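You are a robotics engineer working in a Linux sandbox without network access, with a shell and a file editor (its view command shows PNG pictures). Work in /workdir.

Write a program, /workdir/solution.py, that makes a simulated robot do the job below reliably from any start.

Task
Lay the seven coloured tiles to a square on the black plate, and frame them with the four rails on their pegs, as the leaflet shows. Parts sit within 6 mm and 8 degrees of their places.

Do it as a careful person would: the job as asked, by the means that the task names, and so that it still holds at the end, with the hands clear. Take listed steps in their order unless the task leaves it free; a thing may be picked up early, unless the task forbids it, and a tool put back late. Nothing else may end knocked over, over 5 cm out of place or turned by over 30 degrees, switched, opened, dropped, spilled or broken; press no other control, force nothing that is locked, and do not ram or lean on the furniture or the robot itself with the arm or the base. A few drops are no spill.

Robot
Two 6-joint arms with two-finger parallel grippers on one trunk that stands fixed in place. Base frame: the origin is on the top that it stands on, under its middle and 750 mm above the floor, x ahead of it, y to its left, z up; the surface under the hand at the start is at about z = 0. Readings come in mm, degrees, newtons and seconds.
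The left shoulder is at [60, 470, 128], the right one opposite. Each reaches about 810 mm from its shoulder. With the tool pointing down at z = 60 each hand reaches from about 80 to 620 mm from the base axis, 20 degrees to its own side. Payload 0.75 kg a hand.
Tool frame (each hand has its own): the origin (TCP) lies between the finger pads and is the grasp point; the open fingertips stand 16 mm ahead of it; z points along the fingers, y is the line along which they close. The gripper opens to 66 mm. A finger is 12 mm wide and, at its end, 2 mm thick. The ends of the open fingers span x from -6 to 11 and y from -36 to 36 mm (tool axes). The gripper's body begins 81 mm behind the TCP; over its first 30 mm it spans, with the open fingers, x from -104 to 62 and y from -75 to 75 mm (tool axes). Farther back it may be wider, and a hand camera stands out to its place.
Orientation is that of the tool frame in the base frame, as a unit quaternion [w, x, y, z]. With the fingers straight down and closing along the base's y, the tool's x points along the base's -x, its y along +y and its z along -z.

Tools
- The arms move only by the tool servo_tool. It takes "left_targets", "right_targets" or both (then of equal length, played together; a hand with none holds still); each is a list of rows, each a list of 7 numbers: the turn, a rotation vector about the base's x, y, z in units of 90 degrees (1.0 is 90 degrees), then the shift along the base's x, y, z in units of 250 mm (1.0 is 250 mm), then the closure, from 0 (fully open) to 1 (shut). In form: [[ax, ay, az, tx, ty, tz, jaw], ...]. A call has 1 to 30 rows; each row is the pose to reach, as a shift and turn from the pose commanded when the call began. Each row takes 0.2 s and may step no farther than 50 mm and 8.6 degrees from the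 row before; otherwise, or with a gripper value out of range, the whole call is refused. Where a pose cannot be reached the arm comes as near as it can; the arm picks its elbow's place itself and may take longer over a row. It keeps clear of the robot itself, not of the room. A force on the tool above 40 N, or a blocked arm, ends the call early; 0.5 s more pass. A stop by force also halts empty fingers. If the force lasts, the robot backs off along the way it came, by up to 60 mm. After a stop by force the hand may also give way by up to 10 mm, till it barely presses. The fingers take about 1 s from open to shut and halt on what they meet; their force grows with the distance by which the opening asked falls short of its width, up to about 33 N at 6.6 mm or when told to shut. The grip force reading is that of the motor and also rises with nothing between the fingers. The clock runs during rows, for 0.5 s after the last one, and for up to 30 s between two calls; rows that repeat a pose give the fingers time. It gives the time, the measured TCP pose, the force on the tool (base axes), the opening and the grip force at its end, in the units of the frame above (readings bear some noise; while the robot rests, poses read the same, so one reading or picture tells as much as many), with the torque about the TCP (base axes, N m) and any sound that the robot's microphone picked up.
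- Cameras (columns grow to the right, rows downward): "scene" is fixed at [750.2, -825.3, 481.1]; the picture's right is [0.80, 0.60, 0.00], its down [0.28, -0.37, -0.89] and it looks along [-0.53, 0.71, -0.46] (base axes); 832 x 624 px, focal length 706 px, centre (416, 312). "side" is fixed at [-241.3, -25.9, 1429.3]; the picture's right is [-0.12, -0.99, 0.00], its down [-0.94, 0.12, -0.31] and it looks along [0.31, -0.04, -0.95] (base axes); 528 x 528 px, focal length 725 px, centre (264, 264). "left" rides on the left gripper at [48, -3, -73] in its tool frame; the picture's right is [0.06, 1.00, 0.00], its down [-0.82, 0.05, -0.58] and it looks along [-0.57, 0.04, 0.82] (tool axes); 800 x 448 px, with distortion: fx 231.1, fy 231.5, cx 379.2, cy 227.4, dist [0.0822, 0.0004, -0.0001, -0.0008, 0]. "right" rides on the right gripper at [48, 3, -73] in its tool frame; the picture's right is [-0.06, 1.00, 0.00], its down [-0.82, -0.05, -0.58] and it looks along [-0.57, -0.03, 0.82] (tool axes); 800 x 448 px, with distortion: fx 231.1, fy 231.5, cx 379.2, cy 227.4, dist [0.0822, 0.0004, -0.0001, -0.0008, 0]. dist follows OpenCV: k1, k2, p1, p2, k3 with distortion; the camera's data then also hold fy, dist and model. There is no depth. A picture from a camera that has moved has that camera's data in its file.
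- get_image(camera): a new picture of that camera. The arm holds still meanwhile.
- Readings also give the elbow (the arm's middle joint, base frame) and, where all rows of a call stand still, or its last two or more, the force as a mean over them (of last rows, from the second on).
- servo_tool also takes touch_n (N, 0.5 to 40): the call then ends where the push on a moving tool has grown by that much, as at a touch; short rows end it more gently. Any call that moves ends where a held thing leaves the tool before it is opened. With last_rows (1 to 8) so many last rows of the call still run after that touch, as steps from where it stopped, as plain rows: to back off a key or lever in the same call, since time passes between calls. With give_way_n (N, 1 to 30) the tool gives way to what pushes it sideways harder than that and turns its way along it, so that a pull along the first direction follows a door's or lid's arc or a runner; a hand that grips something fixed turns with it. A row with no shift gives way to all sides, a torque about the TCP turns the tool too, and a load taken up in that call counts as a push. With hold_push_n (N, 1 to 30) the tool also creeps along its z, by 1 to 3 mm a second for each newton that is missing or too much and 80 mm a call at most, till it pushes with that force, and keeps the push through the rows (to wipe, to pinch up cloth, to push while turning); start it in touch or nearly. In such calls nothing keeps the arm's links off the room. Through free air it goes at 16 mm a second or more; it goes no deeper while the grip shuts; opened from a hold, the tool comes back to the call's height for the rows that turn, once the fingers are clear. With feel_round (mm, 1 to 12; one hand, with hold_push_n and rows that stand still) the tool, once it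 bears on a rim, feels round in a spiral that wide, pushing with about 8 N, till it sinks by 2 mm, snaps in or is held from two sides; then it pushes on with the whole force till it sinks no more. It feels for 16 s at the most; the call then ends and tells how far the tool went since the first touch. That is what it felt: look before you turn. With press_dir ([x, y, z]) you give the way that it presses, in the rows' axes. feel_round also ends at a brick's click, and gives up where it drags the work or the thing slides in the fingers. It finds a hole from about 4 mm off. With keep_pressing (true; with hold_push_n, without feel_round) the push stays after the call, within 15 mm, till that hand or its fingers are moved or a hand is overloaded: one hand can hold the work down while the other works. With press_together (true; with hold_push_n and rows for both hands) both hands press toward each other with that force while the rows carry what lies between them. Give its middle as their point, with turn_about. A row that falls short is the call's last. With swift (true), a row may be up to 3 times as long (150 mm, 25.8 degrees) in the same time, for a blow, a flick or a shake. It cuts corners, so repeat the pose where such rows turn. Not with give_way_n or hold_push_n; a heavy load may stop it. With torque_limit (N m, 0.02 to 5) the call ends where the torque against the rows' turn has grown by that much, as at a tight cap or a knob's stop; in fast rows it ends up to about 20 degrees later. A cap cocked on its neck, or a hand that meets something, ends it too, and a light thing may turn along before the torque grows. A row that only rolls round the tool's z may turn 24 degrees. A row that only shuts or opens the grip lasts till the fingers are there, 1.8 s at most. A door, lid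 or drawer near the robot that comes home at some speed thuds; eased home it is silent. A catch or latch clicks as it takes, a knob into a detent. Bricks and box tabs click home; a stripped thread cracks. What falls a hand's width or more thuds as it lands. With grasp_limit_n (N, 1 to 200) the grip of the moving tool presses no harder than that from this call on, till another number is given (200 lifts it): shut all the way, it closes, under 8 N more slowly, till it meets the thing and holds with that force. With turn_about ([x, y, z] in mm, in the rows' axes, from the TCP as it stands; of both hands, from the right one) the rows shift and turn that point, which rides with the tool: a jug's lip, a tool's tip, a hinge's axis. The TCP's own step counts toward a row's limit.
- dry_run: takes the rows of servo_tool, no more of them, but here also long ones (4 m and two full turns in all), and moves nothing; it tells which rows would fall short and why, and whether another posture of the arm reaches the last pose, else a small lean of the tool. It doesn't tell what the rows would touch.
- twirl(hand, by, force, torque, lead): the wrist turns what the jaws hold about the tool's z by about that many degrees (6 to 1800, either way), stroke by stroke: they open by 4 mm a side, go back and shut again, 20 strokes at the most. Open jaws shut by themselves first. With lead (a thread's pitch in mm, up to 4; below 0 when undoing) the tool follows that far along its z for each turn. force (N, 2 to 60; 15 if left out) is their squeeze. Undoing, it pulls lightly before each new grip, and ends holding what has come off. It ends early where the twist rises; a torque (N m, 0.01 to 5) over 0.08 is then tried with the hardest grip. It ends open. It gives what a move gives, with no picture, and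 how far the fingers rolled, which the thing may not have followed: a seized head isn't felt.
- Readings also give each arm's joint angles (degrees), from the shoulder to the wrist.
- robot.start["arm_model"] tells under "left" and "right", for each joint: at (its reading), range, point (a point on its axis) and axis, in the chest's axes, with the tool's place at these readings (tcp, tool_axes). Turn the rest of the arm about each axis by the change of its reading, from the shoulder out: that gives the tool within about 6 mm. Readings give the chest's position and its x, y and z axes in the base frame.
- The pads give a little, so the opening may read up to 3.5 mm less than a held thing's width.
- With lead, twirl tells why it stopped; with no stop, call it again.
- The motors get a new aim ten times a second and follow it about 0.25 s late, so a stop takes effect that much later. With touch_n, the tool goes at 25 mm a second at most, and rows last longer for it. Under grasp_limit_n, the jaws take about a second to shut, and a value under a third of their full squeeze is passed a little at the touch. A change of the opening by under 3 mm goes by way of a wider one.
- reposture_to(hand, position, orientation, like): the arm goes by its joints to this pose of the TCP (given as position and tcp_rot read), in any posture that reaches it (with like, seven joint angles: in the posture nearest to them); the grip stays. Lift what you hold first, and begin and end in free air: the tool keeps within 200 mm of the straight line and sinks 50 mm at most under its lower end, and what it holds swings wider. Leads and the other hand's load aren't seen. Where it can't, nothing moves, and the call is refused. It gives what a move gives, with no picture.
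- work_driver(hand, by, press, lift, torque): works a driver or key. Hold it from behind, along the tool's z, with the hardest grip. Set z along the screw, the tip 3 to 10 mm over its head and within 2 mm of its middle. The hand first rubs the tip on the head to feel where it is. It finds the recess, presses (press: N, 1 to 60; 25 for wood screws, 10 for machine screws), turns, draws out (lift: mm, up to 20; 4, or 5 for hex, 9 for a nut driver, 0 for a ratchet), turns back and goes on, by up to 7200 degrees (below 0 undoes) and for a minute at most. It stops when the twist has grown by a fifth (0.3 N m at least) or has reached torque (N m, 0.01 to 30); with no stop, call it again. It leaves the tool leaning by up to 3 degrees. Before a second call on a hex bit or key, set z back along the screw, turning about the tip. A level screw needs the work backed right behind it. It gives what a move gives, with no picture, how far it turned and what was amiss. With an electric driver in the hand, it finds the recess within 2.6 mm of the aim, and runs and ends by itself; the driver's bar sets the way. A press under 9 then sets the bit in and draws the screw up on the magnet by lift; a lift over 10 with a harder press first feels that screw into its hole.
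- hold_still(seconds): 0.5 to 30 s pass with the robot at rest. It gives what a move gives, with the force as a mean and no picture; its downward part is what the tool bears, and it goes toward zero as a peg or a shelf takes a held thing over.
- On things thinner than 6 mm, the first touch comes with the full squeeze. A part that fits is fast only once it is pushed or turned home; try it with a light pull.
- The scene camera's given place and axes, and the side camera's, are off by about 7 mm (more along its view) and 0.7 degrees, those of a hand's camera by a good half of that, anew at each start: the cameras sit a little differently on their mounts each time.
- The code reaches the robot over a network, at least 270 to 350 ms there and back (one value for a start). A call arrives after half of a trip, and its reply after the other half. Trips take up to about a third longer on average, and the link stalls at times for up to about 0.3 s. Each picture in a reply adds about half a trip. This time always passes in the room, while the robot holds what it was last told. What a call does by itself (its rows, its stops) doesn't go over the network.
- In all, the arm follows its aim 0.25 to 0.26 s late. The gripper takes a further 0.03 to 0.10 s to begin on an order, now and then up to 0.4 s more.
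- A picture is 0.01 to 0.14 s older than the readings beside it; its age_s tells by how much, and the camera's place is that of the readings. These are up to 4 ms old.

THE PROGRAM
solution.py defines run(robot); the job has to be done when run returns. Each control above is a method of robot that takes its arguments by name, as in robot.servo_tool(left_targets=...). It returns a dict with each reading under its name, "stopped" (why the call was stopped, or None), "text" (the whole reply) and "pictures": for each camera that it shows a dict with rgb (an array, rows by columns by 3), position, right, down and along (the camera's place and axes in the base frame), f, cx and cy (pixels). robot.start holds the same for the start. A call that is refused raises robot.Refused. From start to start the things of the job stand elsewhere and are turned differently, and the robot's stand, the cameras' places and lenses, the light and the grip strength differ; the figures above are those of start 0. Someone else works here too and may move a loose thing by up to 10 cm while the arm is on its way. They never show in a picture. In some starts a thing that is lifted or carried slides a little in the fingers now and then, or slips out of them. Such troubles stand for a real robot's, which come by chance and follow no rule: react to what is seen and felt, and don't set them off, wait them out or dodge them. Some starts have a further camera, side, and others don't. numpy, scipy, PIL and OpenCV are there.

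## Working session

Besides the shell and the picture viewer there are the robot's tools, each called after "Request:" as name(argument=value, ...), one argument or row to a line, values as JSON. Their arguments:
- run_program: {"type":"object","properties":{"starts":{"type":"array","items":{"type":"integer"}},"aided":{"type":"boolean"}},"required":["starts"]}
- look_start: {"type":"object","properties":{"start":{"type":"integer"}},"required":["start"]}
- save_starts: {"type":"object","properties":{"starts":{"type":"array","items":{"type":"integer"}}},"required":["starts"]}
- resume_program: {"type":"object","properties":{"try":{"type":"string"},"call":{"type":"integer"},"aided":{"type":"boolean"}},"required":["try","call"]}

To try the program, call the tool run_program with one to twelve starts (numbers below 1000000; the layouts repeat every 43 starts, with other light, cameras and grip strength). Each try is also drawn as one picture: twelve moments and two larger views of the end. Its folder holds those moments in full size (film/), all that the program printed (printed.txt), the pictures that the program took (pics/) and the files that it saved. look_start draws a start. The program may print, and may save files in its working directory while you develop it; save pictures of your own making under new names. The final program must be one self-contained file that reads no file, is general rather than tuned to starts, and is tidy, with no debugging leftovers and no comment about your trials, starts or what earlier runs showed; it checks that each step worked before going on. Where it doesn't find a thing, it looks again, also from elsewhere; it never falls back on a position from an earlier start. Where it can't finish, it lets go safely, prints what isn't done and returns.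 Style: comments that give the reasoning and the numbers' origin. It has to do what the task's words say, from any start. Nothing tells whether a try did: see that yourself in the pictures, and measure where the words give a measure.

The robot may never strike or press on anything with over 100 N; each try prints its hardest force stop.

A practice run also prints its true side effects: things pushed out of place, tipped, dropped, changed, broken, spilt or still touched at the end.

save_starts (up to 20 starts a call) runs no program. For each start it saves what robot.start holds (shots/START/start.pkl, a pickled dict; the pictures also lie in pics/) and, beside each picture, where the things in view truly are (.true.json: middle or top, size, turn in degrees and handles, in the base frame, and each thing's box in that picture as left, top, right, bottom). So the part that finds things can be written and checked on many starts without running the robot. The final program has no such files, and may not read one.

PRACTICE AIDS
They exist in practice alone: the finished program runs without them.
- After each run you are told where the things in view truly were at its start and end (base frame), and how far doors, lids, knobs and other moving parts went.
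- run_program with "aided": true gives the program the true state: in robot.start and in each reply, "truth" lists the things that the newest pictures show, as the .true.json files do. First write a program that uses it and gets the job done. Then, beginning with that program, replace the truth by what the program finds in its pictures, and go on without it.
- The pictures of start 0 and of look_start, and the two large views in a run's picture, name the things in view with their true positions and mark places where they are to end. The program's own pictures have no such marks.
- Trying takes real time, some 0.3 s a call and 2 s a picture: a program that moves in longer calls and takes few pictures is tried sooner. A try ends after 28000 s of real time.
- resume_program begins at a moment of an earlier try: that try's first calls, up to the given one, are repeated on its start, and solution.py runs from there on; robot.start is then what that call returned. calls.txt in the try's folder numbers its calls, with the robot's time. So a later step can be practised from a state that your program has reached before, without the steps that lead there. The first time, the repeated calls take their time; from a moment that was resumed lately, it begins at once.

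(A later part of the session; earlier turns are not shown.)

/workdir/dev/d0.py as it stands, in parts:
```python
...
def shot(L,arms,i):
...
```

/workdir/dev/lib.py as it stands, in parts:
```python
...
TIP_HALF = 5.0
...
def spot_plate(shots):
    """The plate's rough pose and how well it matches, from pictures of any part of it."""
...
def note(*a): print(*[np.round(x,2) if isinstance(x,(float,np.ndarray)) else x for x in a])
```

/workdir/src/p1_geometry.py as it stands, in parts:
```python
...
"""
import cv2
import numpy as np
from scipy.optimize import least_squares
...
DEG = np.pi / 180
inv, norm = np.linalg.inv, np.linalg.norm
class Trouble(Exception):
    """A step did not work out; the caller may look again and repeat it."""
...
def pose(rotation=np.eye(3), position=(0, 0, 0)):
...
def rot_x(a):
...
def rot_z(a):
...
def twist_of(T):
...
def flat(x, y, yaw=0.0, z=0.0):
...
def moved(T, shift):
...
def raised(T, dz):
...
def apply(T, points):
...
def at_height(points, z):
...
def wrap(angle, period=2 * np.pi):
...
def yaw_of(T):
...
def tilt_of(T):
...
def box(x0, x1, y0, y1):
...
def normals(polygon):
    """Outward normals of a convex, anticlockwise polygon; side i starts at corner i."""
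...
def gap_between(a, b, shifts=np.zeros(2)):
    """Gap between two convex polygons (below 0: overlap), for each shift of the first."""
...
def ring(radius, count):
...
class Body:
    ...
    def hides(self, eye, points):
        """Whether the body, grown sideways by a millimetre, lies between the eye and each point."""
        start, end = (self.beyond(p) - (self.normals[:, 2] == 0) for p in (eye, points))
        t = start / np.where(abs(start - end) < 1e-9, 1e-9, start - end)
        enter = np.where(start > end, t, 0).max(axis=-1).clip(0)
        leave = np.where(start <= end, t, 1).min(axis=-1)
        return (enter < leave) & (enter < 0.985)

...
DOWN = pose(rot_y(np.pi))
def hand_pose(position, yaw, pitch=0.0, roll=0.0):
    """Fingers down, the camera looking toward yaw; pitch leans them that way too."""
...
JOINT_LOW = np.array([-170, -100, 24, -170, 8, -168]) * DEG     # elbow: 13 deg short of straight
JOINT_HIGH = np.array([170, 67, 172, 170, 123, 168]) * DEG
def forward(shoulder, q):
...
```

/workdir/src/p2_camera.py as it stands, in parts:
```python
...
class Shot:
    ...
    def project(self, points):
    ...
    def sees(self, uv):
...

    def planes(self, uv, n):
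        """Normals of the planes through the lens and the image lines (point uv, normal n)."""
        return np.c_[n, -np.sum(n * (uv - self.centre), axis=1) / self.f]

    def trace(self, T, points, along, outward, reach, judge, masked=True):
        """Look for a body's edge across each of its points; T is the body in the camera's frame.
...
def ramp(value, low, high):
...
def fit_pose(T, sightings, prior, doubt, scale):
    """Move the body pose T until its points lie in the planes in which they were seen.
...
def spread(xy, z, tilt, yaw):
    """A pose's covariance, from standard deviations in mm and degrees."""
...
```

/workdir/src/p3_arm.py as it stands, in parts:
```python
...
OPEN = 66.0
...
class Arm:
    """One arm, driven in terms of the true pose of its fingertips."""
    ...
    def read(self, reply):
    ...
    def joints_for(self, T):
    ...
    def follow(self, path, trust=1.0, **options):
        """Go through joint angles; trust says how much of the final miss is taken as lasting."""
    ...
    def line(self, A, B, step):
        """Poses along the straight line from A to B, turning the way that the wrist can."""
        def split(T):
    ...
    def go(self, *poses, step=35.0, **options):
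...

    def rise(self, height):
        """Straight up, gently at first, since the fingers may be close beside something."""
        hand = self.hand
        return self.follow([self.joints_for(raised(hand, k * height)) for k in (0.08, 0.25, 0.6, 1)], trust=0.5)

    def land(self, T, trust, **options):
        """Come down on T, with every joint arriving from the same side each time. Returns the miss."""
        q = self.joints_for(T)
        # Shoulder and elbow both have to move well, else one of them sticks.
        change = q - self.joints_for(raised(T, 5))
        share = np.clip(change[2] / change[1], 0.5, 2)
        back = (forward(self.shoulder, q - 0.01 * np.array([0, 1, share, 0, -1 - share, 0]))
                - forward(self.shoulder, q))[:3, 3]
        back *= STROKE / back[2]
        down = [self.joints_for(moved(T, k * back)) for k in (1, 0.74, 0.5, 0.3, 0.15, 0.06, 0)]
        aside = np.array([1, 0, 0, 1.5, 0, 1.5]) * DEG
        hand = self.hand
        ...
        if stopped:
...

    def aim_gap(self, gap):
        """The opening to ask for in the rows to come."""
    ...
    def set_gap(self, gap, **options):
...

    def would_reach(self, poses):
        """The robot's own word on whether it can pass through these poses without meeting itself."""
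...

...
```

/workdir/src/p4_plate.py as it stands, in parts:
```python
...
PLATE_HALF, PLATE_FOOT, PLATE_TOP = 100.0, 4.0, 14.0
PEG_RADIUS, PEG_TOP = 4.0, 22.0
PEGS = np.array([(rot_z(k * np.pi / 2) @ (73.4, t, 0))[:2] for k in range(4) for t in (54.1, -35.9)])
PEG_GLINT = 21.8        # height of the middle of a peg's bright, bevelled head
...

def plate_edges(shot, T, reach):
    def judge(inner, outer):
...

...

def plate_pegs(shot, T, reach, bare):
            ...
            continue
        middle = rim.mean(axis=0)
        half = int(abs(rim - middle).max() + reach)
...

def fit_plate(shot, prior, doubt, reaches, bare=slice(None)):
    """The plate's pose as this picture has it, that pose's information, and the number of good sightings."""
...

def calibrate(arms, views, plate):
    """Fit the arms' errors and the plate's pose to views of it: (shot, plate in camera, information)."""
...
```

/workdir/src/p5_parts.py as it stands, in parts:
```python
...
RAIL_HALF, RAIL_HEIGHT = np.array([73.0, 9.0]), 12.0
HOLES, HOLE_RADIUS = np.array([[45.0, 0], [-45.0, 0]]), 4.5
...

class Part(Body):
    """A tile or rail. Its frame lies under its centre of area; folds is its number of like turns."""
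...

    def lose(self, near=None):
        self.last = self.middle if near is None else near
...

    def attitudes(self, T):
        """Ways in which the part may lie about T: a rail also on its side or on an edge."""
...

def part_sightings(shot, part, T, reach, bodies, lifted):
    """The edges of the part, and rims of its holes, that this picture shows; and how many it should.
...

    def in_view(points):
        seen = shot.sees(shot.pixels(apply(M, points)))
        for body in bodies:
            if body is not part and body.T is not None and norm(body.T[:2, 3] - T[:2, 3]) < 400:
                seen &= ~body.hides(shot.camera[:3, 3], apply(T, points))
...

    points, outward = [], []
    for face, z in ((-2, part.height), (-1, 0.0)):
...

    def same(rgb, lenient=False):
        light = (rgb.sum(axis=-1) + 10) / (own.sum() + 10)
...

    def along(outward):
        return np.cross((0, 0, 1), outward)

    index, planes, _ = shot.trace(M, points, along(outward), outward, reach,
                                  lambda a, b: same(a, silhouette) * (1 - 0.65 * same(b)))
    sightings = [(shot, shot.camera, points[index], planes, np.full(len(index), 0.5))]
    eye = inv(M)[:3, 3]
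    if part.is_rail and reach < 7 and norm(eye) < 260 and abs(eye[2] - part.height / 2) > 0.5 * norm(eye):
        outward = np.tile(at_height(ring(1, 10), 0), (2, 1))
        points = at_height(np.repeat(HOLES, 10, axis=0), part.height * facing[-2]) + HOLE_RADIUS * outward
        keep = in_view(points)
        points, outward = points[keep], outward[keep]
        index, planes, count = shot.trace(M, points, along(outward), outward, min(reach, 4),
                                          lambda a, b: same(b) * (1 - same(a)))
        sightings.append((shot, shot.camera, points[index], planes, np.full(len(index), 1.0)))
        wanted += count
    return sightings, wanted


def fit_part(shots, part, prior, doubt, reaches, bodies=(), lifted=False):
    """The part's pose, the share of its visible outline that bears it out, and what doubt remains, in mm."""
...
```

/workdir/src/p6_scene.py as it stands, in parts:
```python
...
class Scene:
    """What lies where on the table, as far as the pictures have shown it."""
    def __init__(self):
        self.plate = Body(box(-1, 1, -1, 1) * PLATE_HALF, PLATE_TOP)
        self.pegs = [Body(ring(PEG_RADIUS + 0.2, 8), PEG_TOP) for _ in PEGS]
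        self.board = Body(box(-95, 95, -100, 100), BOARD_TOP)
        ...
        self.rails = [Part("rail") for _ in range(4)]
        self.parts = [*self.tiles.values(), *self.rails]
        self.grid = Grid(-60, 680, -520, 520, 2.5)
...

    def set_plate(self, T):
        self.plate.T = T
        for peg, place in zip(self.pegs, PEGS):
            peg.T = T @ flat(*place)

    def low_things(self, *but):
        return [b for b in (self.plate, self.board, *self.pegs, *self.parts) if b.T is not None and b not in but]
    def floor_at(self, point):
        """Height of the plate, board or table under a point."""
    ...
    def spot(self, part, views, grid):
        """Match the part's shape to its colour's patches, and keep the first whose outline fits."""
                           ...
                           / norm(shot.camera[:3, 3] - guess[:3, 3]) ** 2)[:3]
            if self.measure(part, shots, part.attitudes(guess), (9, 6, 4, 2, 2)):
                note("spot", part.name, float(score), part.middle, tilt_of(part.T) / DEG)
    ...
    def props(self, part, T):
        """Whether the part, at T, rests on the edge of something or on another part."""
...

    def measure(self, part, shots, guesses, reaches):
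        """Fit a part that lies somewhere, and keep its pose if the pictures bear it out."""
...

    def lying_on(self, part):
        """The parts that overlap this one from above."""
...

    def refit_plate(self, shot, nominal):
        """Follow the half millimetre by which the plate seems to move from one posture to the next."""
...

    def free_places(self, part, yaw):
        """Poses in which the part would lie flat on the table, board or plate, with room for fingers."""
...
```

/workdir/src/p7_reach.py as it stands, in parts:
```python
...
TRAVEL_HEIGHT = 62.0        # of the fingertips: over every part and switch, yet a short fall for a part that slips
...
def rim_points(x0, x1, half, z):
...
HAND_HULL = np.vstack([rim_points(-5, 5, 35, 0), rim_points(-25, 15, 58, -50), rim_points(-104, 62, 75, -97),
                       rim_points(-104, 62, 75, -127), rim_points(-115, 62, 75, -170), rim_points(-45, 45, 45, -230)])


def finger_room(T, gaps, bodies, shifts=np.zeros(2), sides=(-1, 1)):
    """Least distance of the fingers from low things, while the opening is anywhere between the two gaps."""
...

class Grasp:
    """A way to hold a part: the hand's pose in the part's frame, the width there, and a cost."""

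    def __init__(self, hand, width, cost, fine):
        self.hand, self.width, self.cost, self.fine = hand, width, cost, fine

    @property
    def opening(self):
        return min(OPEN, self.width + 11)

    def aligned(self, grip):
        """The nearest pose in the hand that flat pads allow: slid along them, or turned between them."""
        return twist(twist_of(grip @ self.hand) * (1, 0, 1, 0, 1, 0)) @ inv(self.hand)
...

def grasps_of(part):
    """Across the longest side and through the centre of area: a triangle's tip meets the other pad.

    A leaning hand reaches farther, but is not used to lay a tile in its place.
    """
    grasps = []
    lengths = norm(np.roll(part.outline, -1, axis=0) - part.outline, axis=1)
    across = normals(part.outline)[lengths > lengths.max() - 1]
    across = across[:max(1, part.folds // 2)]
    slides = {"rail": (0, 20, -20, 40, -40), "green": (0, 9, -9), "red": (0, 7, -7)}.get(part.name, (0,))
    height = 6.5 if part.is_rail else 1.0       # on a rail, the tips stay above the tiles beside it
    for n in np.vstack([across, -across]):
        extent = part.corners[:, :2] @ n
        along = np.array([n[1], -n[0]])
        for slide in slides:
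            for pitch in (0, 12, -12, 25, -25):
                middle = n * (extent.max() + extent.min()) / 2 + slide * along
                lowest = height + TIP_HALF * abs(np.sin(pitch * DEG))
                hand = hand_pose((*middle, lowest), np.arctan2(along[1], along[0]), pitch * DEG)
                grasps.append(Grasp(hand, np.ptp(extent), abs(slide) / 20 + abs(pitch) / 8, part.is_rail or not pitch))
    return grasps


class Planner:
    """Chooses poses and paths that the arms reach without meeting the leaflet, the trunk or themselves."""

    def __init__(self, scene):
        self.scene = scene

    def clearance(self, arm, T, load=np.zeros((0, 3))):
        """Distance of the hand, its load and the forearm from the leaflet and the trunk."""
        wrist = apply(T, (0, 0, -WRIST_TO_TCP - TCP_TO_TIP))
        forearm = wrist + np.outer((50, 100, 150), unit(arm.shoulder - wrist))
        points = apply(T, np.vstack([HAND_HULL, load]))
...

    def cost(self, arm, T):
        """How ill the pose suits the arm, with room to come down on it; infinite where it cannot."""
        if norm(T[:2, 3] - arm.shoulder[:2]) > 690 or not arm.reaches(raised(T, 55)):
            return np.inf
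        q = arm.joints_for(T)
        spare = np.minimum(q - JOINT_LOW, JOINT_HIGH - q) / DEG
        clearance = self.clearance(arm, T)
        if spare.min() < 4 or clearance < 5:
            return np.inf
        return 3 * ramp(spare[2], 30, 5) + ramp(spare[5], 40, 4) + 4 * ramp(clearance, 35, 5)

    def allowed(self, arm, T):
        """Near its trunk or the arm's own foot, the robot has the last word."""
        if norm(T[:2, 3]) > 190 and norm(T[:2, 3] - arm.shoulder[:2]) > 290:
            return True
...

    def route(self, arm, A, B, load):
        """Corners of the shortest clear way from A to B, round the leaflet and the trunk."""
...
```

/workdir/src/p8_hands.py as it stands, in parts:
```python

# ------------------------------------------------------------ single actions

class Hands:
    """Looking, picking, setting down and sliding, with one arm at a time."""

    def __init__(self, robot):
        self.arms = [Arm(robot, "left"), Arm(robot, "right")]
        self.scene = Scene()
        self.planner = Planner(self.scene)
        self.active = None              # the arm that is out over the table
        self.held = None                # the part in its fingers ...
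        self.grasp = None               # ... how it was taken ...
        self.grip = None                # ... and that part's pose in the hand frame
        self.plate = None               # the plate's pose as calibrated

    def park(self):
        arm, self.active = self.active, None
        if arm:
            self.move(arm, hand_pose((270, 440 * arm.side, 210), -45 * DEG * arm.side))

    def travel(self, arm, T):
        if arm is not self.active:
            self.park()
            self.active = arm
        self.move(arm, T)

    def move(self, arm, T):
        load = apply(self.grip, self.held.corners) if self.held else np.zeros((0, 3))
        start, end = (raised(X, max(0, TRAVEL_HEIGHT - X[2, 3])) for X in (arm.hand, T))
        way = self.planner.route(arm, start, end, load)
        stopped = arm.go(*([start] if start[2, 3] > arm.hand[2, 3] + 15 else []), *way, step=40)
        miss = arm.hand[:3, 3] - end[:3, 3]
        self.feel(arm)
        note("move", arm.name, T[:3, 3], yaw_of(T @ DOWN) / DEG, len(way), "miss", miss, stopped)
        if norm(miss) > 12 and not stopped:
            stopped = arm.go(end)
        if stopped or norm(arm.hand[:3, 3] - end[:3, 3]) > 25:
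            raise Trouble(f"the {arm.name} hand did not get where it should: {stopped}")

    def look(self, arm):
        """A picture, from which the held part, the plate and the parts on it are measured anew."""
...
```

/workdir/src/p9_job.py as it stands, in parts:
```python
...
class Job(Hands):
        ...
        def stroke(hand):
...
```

```bash
cd /workdir && python3 - <<'E'
def sub(f,a,b):
    s=open(f).read(); assert a in s,(f,a); open(f,'w').write(s.replace(a,b,1))
def between(f,a,b,new):
    s=open(f).read(); i=s.index(a); j=s.index(b,i) if b else len(s); open(f,'w').write(s[:i]+new+s[j:])
# ---- p1
sub('src/p1_geometry.py','return (enter < leave) & (enter < 0.985)','return (enter < leave) & ((1 - enter) * norm(points - eye, axis=-1) > 2)')
# ---- p2
sub('src/p2_camera.py','''    def planes(self, uv, n):''','''    def shows(self, points, bodies):
        """Which points are in the picture, with no finger and none of these bodies in front of them."""
        seen = self.sees(self.project(points))
        for body in bodies:
            if body.T is not None and seen.any() and norm(body.T[:2, 3] - points[:, :2].mean(axis=0)) < 300:
                seen &= ~body.hides(self.camera[:3, 3], points)
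        return seen

    def planes(self, uv, n):''')
# ---- p3
sub('src/p3_arm.py','''        """Straight up, gently at first, since the fingers may be close beside something."""
        hand = self.hand
        return self.follow([self.joints_for(raised(hand, k * height)) for k in (0.08, 0.25, 0.6, 1)], trust=0.5)
''','''        """Up and gently at first, since the fingers may be close beside something."""
        hand = self.hand
        return self.follow([self.joints_for(raised(hand, k * height)) for k in (0.08, 0.25, 0.6, 1)], trust=0.5)
''')
# ---- p4
between('src/p4_plate.py','def plate_edges','        middle = rim.mean','''def plate_edges(shot, T, reach, bodies):
    """Sightings of the plate's outline against the lighter table, and how many there should be."""
    def judge(inner, outer):
        warmer = (outer - inner) @ (1.0, 0.5, -0.5)
        return ramp(warmer, 15, 50) * (np.ptp(inner, axis=-1) < 50)

    M = inv(shot.camera) @ T
    eye, sightings, wanted = inv(M)[:3, 3], [], 0
    for k in range(4):
        R = rot_z(k * np.pi / 2)
        t = np.arange(-94.0, 95, 4)
        t = t[abs(t) > (45 if k == 2 else -1)]          # the label lies along the near edge
        z = PLATE_FOOT if eye @ R[:, 0] > PLATE_HALF else PLATE_TOP
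        points = np.c_[np.full(len(t), PLATE_HALF), t, np.full(len(t), z)] @ R.T
        points = points[shot.shows(apply(T, points), bodies)]
        index, planes, count = shot.trace(M, points, R[:, 1], R[:, 0], reach, judge)
        sightings.append((shot, shot.camera, points[index], planes, np.full(len(index), 0.3)))
        wanted += count
    return sightings, wanted


def plate_pegs(shot, T, reach, bodies):
    """Sightings of the pegs' heads: bright blobs of the expected size."""
    circle = at_height(ring(PEG_RADIUS, 12), 0)
    points, planes = [], []
    for peg in at_height(PEGS, PEG_GLINT):
        rim = shot.project(apply(T, peg + circle))
        if not (shot.sees(rim).all() and shot.shows(apply(T, peg + 1.5 * circle[::3]), bodies).all()):
            continue
''')
between('src/p4_plate.py','def fit_plate','def calibrate','''def fit_plate(shot, prior, doubt, reaches, bodies=()):
    """The plate's pose as this picture has it, that pose's information, and the sightings: good, wanted."""
    T = prior
    for reach in reaches:
        sightings, wanted = plate_edges(shot, T, reach, bodies)
        sightings += plate_pegs(shot, T, reach + 3, bodies) if reach < 7 else []
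        T, information, miss = fit_pose(T, sightings, prior, doubt, max(0.6, reach / 4))
    return T, information, int(np.sum(abs(miss) < 1)), wanted


''')
# ---- p5
between('src/p5_parts.py','    def attitudes','def part_sightings','''    def rolled(self, T, angle):
        middle = flat(0, 0, 0, self.height / 2)
        return T @ middle @ pose(rot_x(angle)) @ inv(middle)

    def resting(self, T, floor, roll):
        """The part level on a floor about where it is at T; a rail may be rolled about its length."""
        x, y, _ = apply(T, (0, 0, self.height / 2))
        T = self.rolled(flat(x, y, yaw_of(T)), roll)
        return raised(T, floor - apply(T, self.corners)[:, 2].min())


''')
between('src/p5_parts.py','    def in_view(points):','    points, outward = [], []','''    def in_view(points):
        return shot.shows(apply(T, points), [body for body in bodies if body is not part])

''')
between('src/p5_parts.py','    def same(rgb, lenient=False)','def fit_part','''    def along(outward):
        return np.cross((0, 0, 1), outward)

    index, planes, _ = shot.trace(M, points, along(outward), outward, reach,
                                  lambda a, b: same(a, own, silhouette) * (1 - 0.65 * same(b, own)))
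    sightings = [(shot, shot.camera, points[index], planes, np.full(len(index), 0.5))]
    eye = inv(M)[:3, 3]
    if part.is_rail and reach < 7 and norm(eye) < 260 and abs(eye[2] - part.height / 2) > 0.35 * norm(eye):
        outward = np.tile(at_height(ring(1, 10), 0), (2, 1))
        points = at_height(np.repeat(HOLES, 10, axis=0), part.height * facing[-2]) + HOLE_RADIUS * outward
        keep = in_view(points)
        points, outward = points[keep], outward[keep]
        index, planes, count = shot.trace(M, points, along(outward), outward, min(reach, 4),
                                          lambda a, b: same(b, own, True) * (1 - same(a, b)))
        sightings.append((shot, shot.camera, points[index], planes, np.full(len(index), 1.0)))
        wanted += count
    return sightings, wanted


''')
sub('src/p5_parts.py','''class Part(Body):''','''def same(rgb, other, lenient=False):
    """How alike two colours are, from 0 to 1; lenient allows for shade."""
    light = (rgb.sum(axis=-1) + 10) / (other.sum(axis=-1) + 10)
    cast = norm(rgb / light[..., None] - other, axis=-1) / (norm(other, axis=-1) + 1)
    return ramp(abs(np.log(light)) - 0.5 * lenient, 0.4, 0.15) * ramp(cast - 0.06 * lenient, 0.14, 0.06)


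class Part(Body):''')
# ---- p6
sub('src/p6_scene.py','part.attitudes(guess), (9','guess, (9')
between('src/p6_scene.py','    def measure','    def lying_on','''    def measure(self, part, shots, guess, reaches, least=0.5):
        """Fit a part that lies somewhere, and keep its pose if the pictures bear it out."""
        floor = self.floor_at(guess[:2, 3])
        rolls = (0, 35, -35, 90) if part.is_rail else (0,)
        starts = [part.resting(guess, floor, roll * DEG) for roll in rolls] + [guess] * bool(tilt_of(guess) > DEG)
        loose = spread(5, 5, 6, 6) if part.is_rail else spread(5, 3, 3, 6)
        fits = [fit_part(shots, part, start, loose, reaches, self.parts) for start in starts]
        # A part slants only where something props it up ...
        rated = [(fit[1] - (0.08 if self.props(part, fit[0]) else 0.3), fit) for fit in fits]
        # ... else it lies level on a floor of known height, which settles three of the six unknowns.
        for T in (starts[0], max(fits, key=lambda fit: fit[1])[0]):
            on_side = tilt_of(T) > 60 * DEG
            T = part.resting(T, self.floor_at(T[:2, 3]), np.pi / 2 * on_side)
            doubt = np.diag([4, 0.7, 4, 0.004, 0.05, 0.004]) ** 2 if on_side else spread(4, 0.7, 0.2, 3)
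            fit = fit_part(shots, part, T, doubt, reaches, self.parts)
            rated.append((fit[1] - 0.3 * self.props(part, fit[0]) - 0.1 * on_side, fit))
        T, support, doubt = max(rated, key=lambda item: item[0])[1]
        note("  measure", part.name, T[:3, 3], yaw_of(T) / DEG, "tilt", tilt_of(T) / DEG, float(support), float(doubt), np.array([r[0] for r in rated]))
        if support > least and doubt < 4:
            part.T = T if T[2, 2] > 0 else part.rolled(T, np.pi)
            return True
        return False

''')
between('src/p6_scene.py','    def refit_plate','    def free_places','''    def refit_plate(self, shot):
        """Follow the plate, which is loose and also seems to shift a little with the arm's posture.

        Returns whether the picture shows it where it is now taken to be.
        """
        T, _, good, wanted = fit_plate(shot, self.anchor, spread(0.8, 0.6, 0.15, 0.25), (4, 2), self.parts)
        if good < 0.9 * wanted or norm(T[:2, 3] - self.anchor[:2, 3]) > 1.2:
            wide, _, more, _ = fit_plate(shot, self.plate.T, spread(4, 0.6, 0.15, 1.5), (12, 8, 4, 2), self.parts)
            if more >= good:
                T, good, self.anchor = wide, more, flat(*wide[:2, 3], yaw_of(wide))
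        note("  plate", self.anchor[:2, 3], twist_of(inv(self.anchor) @ T) / [1, 1, 1, DEG, DEG, DEG], good, wanted)
        self.set_plate(T)
        return good >= 0.7 * wanted

''')
sub('src/p6_scene.py','''    def set_plate(self, T):
        self.plate.T = T
''','''    def set_plate(self, T):
        for part in self.parts:
            if part.laid:
                part.T = T @ inv(self.plate.T) @ part.T
        self.plate.T = T
''')
sub('src/p6_scene.py','''        self.pegs = [Body''','''        self.anchor = None          # the plate's level pose, which each picture then refines
        self.pegs = [Body''')
E
cat dev/d5.py
```

```text
from d0 import *
import time
ims=[];res=[]
for run in RUNS[:11]:
    L,K,arms=load(run);S=set_tint(L,K,arms)
    for i,x in K['hover']:
        sh=shot(L,arms,i);c=np.array(x['centre'])
        names={'fra':['rail'],'lar':['pink','blue'],'sma':['yellow','orange'],'med':['purple'],'squ':['green'],'par':['red']}[x['name'][:3]]
        best=None
        for n in names:
            p=Part(n);g=Grid(c[0]-100,c[0]+100,c[1]-100,c[1]+100,2.0);z=x['foot_top_z'][1]
            rgb,seen=g.view(sh,z);ev=seen*(2*coloured(sh,rgb,n)-1)*(norm(g.points-c[:2],axis=-1)<(90 if n=='rail' else 70))
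            m=g.match(ev,p.outline,6,np.arange(0,360/p.folds,6)*DEG if n!='rail' else [x['yaw']*DEG])
            if best is None or m>best[0]: best=(m,p)
        m,p=best;T0=flat(m[1],m[2],m[3],z-p.height);t=time.time()
        T,sup,doubt=fit_part([sh],p,T0,spread(6,3,1,6),(12,6,3,2))
        print(run[4:],i,p.name,'%.2f sup %.2f doubt %.2f'%(m[0],sup,doubt),T[:3,3]-(c[0],c[1],x['foot_top_z'][0]),'tilt %.1f/%d'%(tilt_of(T)/DEG,x['tilt']),'%.2fs'%(time.time()-t)) if sup<0.8 or p.is_rail else None
        res.append((p.name,T[2,3]-x['foot_top_z'][0],sup,x['tilt']))
        if sup<0.75:
            im=cv2.resize(sh.rgb,None,fx=1,fy=1);draw(im,sh,p,T);ims.append(im[0:300,180:580])
for n in list(TILES)+['rail']:
    a=np.array([r[1:3] for r in res if r[0]==n and r[2]>.7 and r[3]==0]);print(n,len(a),np.median(a,0),a.std(0))
sheet(ims[:12],4,1)
```

```bash
cd /workdir && python3 - <<'E'
def sub(f,a,b):
    s=open(f).read(); assert a in s,(f,a); open(f,'w').write(s.replace(a,b,1))
def between(f,a,b,new):
    s=open(f).read(); i=s.index(a); j=s.index(b,i) if b else len(s); open(f,'w').write(s[:i]+new+s[j:])
sub('src/p1_geometry.py','import cv2\n','from itertools import islice, product\n\nimport cv2\n')
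# ---- p3
between('src/p3_arm.py','    def would_reach','    def look','''    def would_reach(self, way, poses):
        """The robot's own word on whether, coming by that way, it reaches the poses without meeting itself."""
        rows = self.rows([forward(self.shoulder, self.joints_for(T)) for T in way + poses])
        text = self.robot.dry_run(**{self.name + "_targets": rows})["text"]
        short = text.partition("fall short")[2].partition("(")[0].replace(",", " ").split()
        return not any(word.isdigit() and int(word) > len(way) for word in short)

''')
between('src/p3_arm.py','    def rise','    def land','''    def rise(self, height):
        """Back out along the fingers, gently, since they may be close beside something; then straight up."""
        out = [self.hand @ flat(0, 0, 0, -d) for d in (3.5, 11)]
        up = [raised(out[1], k * max(height - 11, 0)) for k in (0.45, 1)]
        return self.follow([self.joints_for(T) for T in out + up], trust=0.5)

''')
# ---- p7
sub('src/p7_reach.py','''def finger_room(''','''HAND_WAIST = rim_points(-45, 45, 75, -110)       # what of it first meets the arm's own foot


def finger_room(''')
sub('src/p7_reach.py','-45, 45, 45, -230)])\n\n\n','-45, 45, 45, -230)])\n')
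between('src/p7_reach.py','class Grasp','    def aligned','''class Grasp:
    """A way to hold a part, with the hand's pose in the part's frame once the fingers have closed.

    Before that it stands at approach, and each finger has play to spare. Only a fine grasp
    is used to lay a part in its place; the others serve to get it out of an awkward spot.
    """

    def __init__(self, hand, approach, width, play, cost, fine):
        self.hand, self.approach, self.width, self.cost, self.fine = hand, approach, width, cost, fine
        self.opening = min(OPEN, width + 2 * play)

''')
between('src/p7_reach.py','def grasps_of','class Planner','''def grasps_of(part):
    """Across the longest side and through the centre of area: a triangle's tip meets the other pad."""
    lengths = norm(np.roll(part.outline, -1, axis=0) - part.outline, axis=1)
    across = normals(part.outline)[lengths > lengths.max() - 1][:max(1, part.folds // 2)]
    slides = {"rail": (0, 20, -20, 40, -40), "green": (0, 9, -9), "red": (0, 7, -7)}.get(part.name, (0,))
    height = 6.5 if part.is_rail else 1.0       # on a rail, the tips stay above the tiles beside it
    grasps = []
    for n, slide, pitch in product(np.vstack([across, -across]), slides, (0, 12, -12, 25, -25)):
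        extent = part.corners[:, :2] @ n
        along, width = np.array([n[1], -n[0]]), np.ptp(extent)
        middle = n * (extent.max() + extent.min()) / 2 + slide * along
        hand = hand_pose((*middle, height + TIP_HALF * abs(np.sin(pitch * DEG))),
                         np.arctan2(along[1], along[0]), pitch * DEG)
        cost, fine = abs(slide) / 20 + abs(pitch) / 8, part.is_rail or not pitch
        grasps += [Grasp(hand, hand, width, 5.5, cost, fine), Grasp(hand, hand, width, 2.2, cost + 1.5, fine)]
        for sign in (1, -1):
            # Off-centre, one finger first draws the part toward the other; askew, they turn it.
            shift = min(15, (OPEN - width) / 2 - 4)
            if shift > 5:
                grasps.append(Grasp(hand, hand @ flat(0, sign * shift), width, shift + 4, cost + 2, False))
            if part.is_rail:
                grasps.append(Grasp(hand, part.rolled(np.eye(4), sign * 20 * DEG) @ hand, width, 8, cost + 1, False))
                upright = part.rolled(np.eye(4), sign * np.pi / 2) @ raised(hand, 2)
                grasps.append(Grasp(upright, upright, RAIL_HEIGHT, 6, cost, False))
            else:
                askew = pose(rot_z(sign * 11 * DEG) @ hand[:3, :3], hand[:3, 3])
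                grasps.append(Grasp(hand, askew, width, 6.5, cost + 3 + 2 * (width > 60), False))
        if not part.is_rail:
            grasps.append(Grasp(raised(hand, 1.5), raised(hand, 1.5), width, 4, cost + 2, False))
    return grasps


''')
between('src/p7_reach.py','    def cost','    def route','''    def cost(self, arm, T):
        """How ill the pose suits the arm, with room to come down on it; infinite where it cannot."""
        if T[2, 2] > -0.69 or norm(T[:2, 3] - arm.shoulder[:2]) > 690 or not arm.reaches(raised(T, 55)):
            return np.inf
        q = arm.joints_for(T)
        spare = np.minimum(q - JOINT_LOW, JOINT_HIGH - q) / DEG
        clearance = self.clearance(arm, T)
        foot = norm(apply(T, HAND_WAIST)[:, :2] - arm.shoulder[:2], axis=1).min()
        if spare.min() < 4 or clearance < 5 or foot < 82 or apply(T, HAND_HULL[80:])[:, 2].min() < 28:
            return np.inf
        return 3 * ramp(spare[2], 30, 5) + ramp(spare[5], 40, 4) + 4 * ramp(clearance, 35, 5) \\
            + 5 * ramp(foot, 115, 85) + 5 * ramp(abs(T[2, 1]), 0.15, 0.7)

''')
sub('src/p6_scene.py','''        self.parts = [*self.tiles''','''        self.parts = [*self.tiles''')
open('src/p8_hands.py','w').write('''

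# ------------------------------------------------------------ single actions

class Hands:
    """Looking, picking, setting down and sliding, with one arm at a time."""

    def __init__(self, robot):
        self.arms = [Arm(robot, "left"), Arm(robot, "right")]
        self.scene = Scene()
        self.planner = Planner(self.scene)
        self.grasps = {part: grasps_of(part) for part in self.scene.parts}
        self.active = None              # the arm that is out over the table
        self.held = None                # the part in its fingers ...
        self.grasp = None               # ... how it was taken ...
        self.grip = None                # ... and that part's pose in the hand frame
        self.plate_seen = True          # whether the last picture of the plate showed it in its place

    def park(self):
        arm, self.active = self.active, None
        if arm:
            self.move(arm, hand_pose((270, 440 * arm.side, 210), -45 * DEG * arm.side))

    def travel(self, arm, T):
        if arm is not self.active:
            self.park()
            self.active = arm
        self.move(arm, T)

    def move(self, arm, T):
        load = apply(self.grip, self.held.corners) if self.held else np.zeros((0, 3))
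        start, end = (raised(X, max(0, TRAVEL_HEIGHT - X[2, 3])) for X in (arm.hand, T))
        way = self.planner.route(arm, start, end, load)
        stopped = arm.go(*([start] if start[2, 3] > arm.hand[2, 3] + 15 else []), *way, step=40)
        note("move", arm.name, T[:3, 3], yaw_of(T @ DOWN) / DEG, len(way), "miss", arm.hand[:3, 3] - end[:3, 3], stopped)
        self.feel(arm)
        if norm(arm.hand[:3, 3] - end[:3, 3]) > 12 and not stopped:
            stopped = arm.go(end)
        if stopped or norm(arm.hand[:3, 3] - end[:3, 3]) > 25:
            raise Trouble(f"the {arm.name} hand did not get where it should: {stopped}")

    def allowed(self, arm, T):
        """Near its trunk or the arm's own foot, the robot has the last word on a pose."""
        if norm(T[:2, 3]) > 175 and norm(T[:2, 3] - arm.shoulder[:2]) > 230:
            return True
        if arm is not self.active:
            self.park()
        start = hand_pose(arm.shoulder * (1, 1, 0) + (250, -200 * arm.side, 90), -40 * DEG * arm.side)
        way = [start] + arm.line(start, raised(T, 60), 150)[::-3][::-1]
        return arm.would_reach(way, [moved(T, d) for d in ((2, 2, 10), (-2, -2, 6), (2, -2, 2), (-2, 2, -1))])

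    def overlook(self, point, height):
        """Pictures of a place from one side after another, the handiest first."""
        ways = []
        for arm, yaw, back in product([self.active] if self.held else self.arms,
                                      np.arange(0, 360, 30) * DEG, (0, 50, 100, 150)):
            T = hand_pose(point * (1, 1, 0) + rot_z(yaw) @ (-back, 0, height), yaw)
            ways.append((self.planner.cost(arm, raised(T, -20)) + back / 40 + 2 * (arm is not self.active)
                         + 4 * ramp(norm(T[:2, 3] - arm.shoulder[:2]), 290, 220)
                         + 4 * ramp(norm(T[:2, 3]), 200, 150), arm, yaw, T))
        taken = []
        for cost, arm, yaw, T in sorted(ways, key=lambda way: way[0]):
            if cost < 9 and all(abs(wrap(yaw - other)) > 80 * DEG for other in taken):
                taken.append(yaw)
                self.travel(arm, T)
                yield self.look(arm)

    def look(self, arm):
        """A picture, from which the held part, the plate and the parts on it are measured anew."""
        shot, scene = arm.look(), self.scene
        self.feel(arm)
        if self.held:
            # The part may have slid in the fingers: a second, wider search shows that.
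            part, prior = self.held, shot.hand @ self.grasp.aligned(self.grip)
            fits = [fit_part([shot], part, prior, self.grasp.doubt(slide, swing), reaches, lifted=True)
                    for slide, swing, reaches in ((1.5, 0.7, (6, 4, 2, 2)), (6, 10, (20, 14, 8, 4, 2, 2)))]
            T, support, _ = fits[1] if fits[1][1] > fits[0][1] + 0.1 else fits[0]
            note("  held", part.name, twist_of(self.grasp.hand @ inv(shot.hand) @ T) / [1, 1, 1, DEG, DEG, DEG], float(fits[0][1]), float(fits[1][1]), "gap", arm.gap)
            if support > 0.4:
                self.grip = inv(shot.hand) @ T
            part.T = shot.hand @ self.grip
        if norm(shot.hand[:2, 3] - scene.anchor[:2, 3]) < 130:
            self.plate_seen = scene.refit_plate(shot)
            for part in scene.parts:
                if part.laid:
                    self.follow_up(shot, part)
        return shot

    def feel(self, arm):
        """Check that the held part is still between the fingers."""
        if self.held and arm.gap < self.grasp.width - 6:
            part, self.held = self.held, None
            part.lose(arm.hand[:3, 3])
            raise Trouble(f"{part} slipped out of the fingers")

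    def follow_up(self, shot, part):
        """Update a part that lies on the plate; what the picture does not show stays as it was."""
        plate = self.scene.plate.T
        T = inv(plate) @ part.T
        guess = plate @ flat(*T[:2, 3], yaw_of(T), PLATE_TOP)
        T, support, doubt = fit_part([shot], part, guess, spread(1.5, 0.4, 0.3, 1.5), (6, 3, 2), self.scene.parts)
        if support > 0.6:
            part.T = T
        note("  laid", part.name, self.offset(part), float(support), float(doubt))

    def offset(self, part):
        """The part's distance from its place: away, to the left, up (mm) and turned (degrees)."""
        T = inv(self.scene.plate.T) @ part.T
        return np.r_[T[:3, 3] - part.home[:3, 3], wrap(yaw_of(T) - yaw_of(part.home), 2 * np.pi / part.folds) / DEG]

    def hover(self, arm, T):
        """Bring the hand over a pose on the plate, and look; someone may have moved the plate meanwhile."""
        scene = self.scene
        place = inv(scene.plate.T) @ T
        self.travel(arm, raised(T, 45))
        self.look(arm)
        if not self.plate_seen:
            self.find_plate()
            self.travel(arm, raised(scene.plate.T @ place, 45))
            self.look(arm)

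    def find_plate(self):
        scene, shots = self.scene, []
        for shot in self.overlook(scene.anchor[:3, 3], 170):
            shots.append(shot)
            T, _, good, wanted = fit_plate(shot, spot_plate(shots)[0], spread(8, 0.6, 0.15, 3), (14, 8, 5, 3, 2))
            note("find plate", T[:2, 3], yaw_of(T) / DEG, good, wanted)
            if good > max(40, 0.6 * wanted):
                scene.anchor = flat(*T[:2, 3], yaw_of(T))
                scene.set_plate(T)
                return

    def rehearse(self, arm, T, height):
        """Practise the descent in the air above T until the arm ends where it is asked to."""
        for trust in (0.9, 0.6, 0.5):
            miss = arm.land(raised(T, height), trust)
            note("  rehearse", miss)
            if norm(miss) < (1.2 if trust > 0.8 else 1.8):
                break

    def descend(self, arm, T, beside, above):
        """Land on T within these tolerances; the fingers may end on something, which shows as height."""
        for _ in range(4):
            self.rehearse(arm, T, 16)
            miss = arm.land(T, 0.0)
            note("  land", miss, "force", arm.force)
            if norm(miss[:2]) < beside and miss[2] < above:
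                return
        raise Trouble(f"the {arm.name} hand does not come down where it should")

    def room_for(self, part, grasp, but=()):
        """How much room the open fingers have beside other things and above the table."""
        T = part.T @ grasp.approach
        tips = apply(T, at_height(box(-TIP_HALF, TIP_HALF, -grasp.opening / 2, grasp.opening / 2), 0))
        return min(finger_room(T, (grasp.width, grasp.opening), self.scene.low_things(part, *but)),
                   3 * tips[:, 2].min() + 3)

    def pick(self, arm, part, grasp):
        scene, self.grasp = self.scene, grasp
        room = self.room_for(part, grasp)
        arm.aim_gap(OPEN)
        self.travel(arm, raised(part.T @ grasp.approach, 55))
        shots = [self.look(arm)]
        self.confirm(part, shots)
        for other in scene.parts:
            if other.T is not None and other is not part and not other.laid \\
                    and gap_between(other.footprint, part.footprint) < 25:
                scene.measure(other, shots, other.T, (9, 6, 4, 2, 2), least=0.75)
        if self.planner.cost(arm, part.T @ grasp.approach) == np.inf or self.room_for(part, grasp) < min(room - 1, 0.5):
            raise Trouble(f"seen from close by, {part} needs another grasp")
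        arm.aim_gap(grasp.opening)
        arm.land(raised(part.T @ grasp.approach, 22), 1.0)
        self.confirm(part, shots[:int(tilt_of(part.T) > 2 * DEG)] + [self.look(arm)])
        self.descend(arm, part.T @ grasp.approach, np.clip((grasp.opening - grasp.width) / 2 - 0.4, 1.3, 2.5), 1.8)
        grip = inv(arm.hand @ inv(grasp.approach) @ grasp.hand) @ part.T
        arm.set_gap(0)
        note("  closed", arm.gap, float(grasp.width))
        if not -5 < arm.gap - grasp.width < (2 if grasp.fine else 5):
            arm.set_gap(grasp.opening)
            raise Trouble(f"the fingers did not close on {part}")
        self.held, self.grip, part.laid = part, grasp.aligned(grip), False
        arm.rise(45)
        self.look(arm)

    def confirm(self, part, shots):
        """Measure a part from close by, just before it is taken."""
        if not self.scene.measure(part, shots, part.T, (14, 8, 4, 2, 2)):
            part.lose()
            raise Trouble(f"{part} is no longer where it was")

    def release(self, arm, play):
        """Open by so much on each side, and go up with the fingers still that close."""
        arm.set_gap(min(OPEN, arm.gap + 1.3 + 2 * play))
        part, self.held, self.grasp = self.held, None, None
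        part.T = arm.hand @ self.grip
        arm.rise(45)
        arm.aim_gap(OPEN)

    def set_down(self, arm, T):
        """Leave the held part at a free place."""
        part = self.held
        self.travel(arm, raised(T @ inv(self.grip), 45))
        self.look(arm)
        hand = T @ inv(self.grip)
        arm.land(raised(hand, 16), 1.0)
        miss = arm.land(raised(hand, 0.5), 0.0)
        note("  set down", miss)
        self.feel(arm)
        self.release(arm, 5)
        part.T = part.resting(part.T, self.scene.floor_at(T[:2, 3]), 0)

    def push(self, arm, tip, stroke):
        """Set the shut fingers down and open them, so that one of them pushes a tile along.

        The jaws move far more exactly than the arm does. stroke(hand) gives the opening that
        brings the finger to its goal from where the hand has really come to rest.
        """
        arm.aim_gap(1.0)
        self.travel(arm, raised(tip, 45))
        arm.land(raised(tip, 20), 1.0)
        self.descend(arm, tip, 2.0, 1.3)
        before = arm.hand
        arm.set_gap(stroke(before))
        note("  pushed", float(stroke(before)), arm.gap, "gave", arm.hand[:3, 3] - before[:3, 3], "force", arm.force)
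        arm.set_gap(1.0)
        arm.rise(45)
        arm.set_gap(OPEN)
''')
sub('src/p5_parts.py','''    def lose(self''','''    def __str__(self):
        return "a rail" if self.is_rail else f"the {self.name} tile"

    def lose(self''')
E
sed -n 1,80p src/p9_job.py | grep -n "self.plate"
```

```text
43:        self.plate = plate
```

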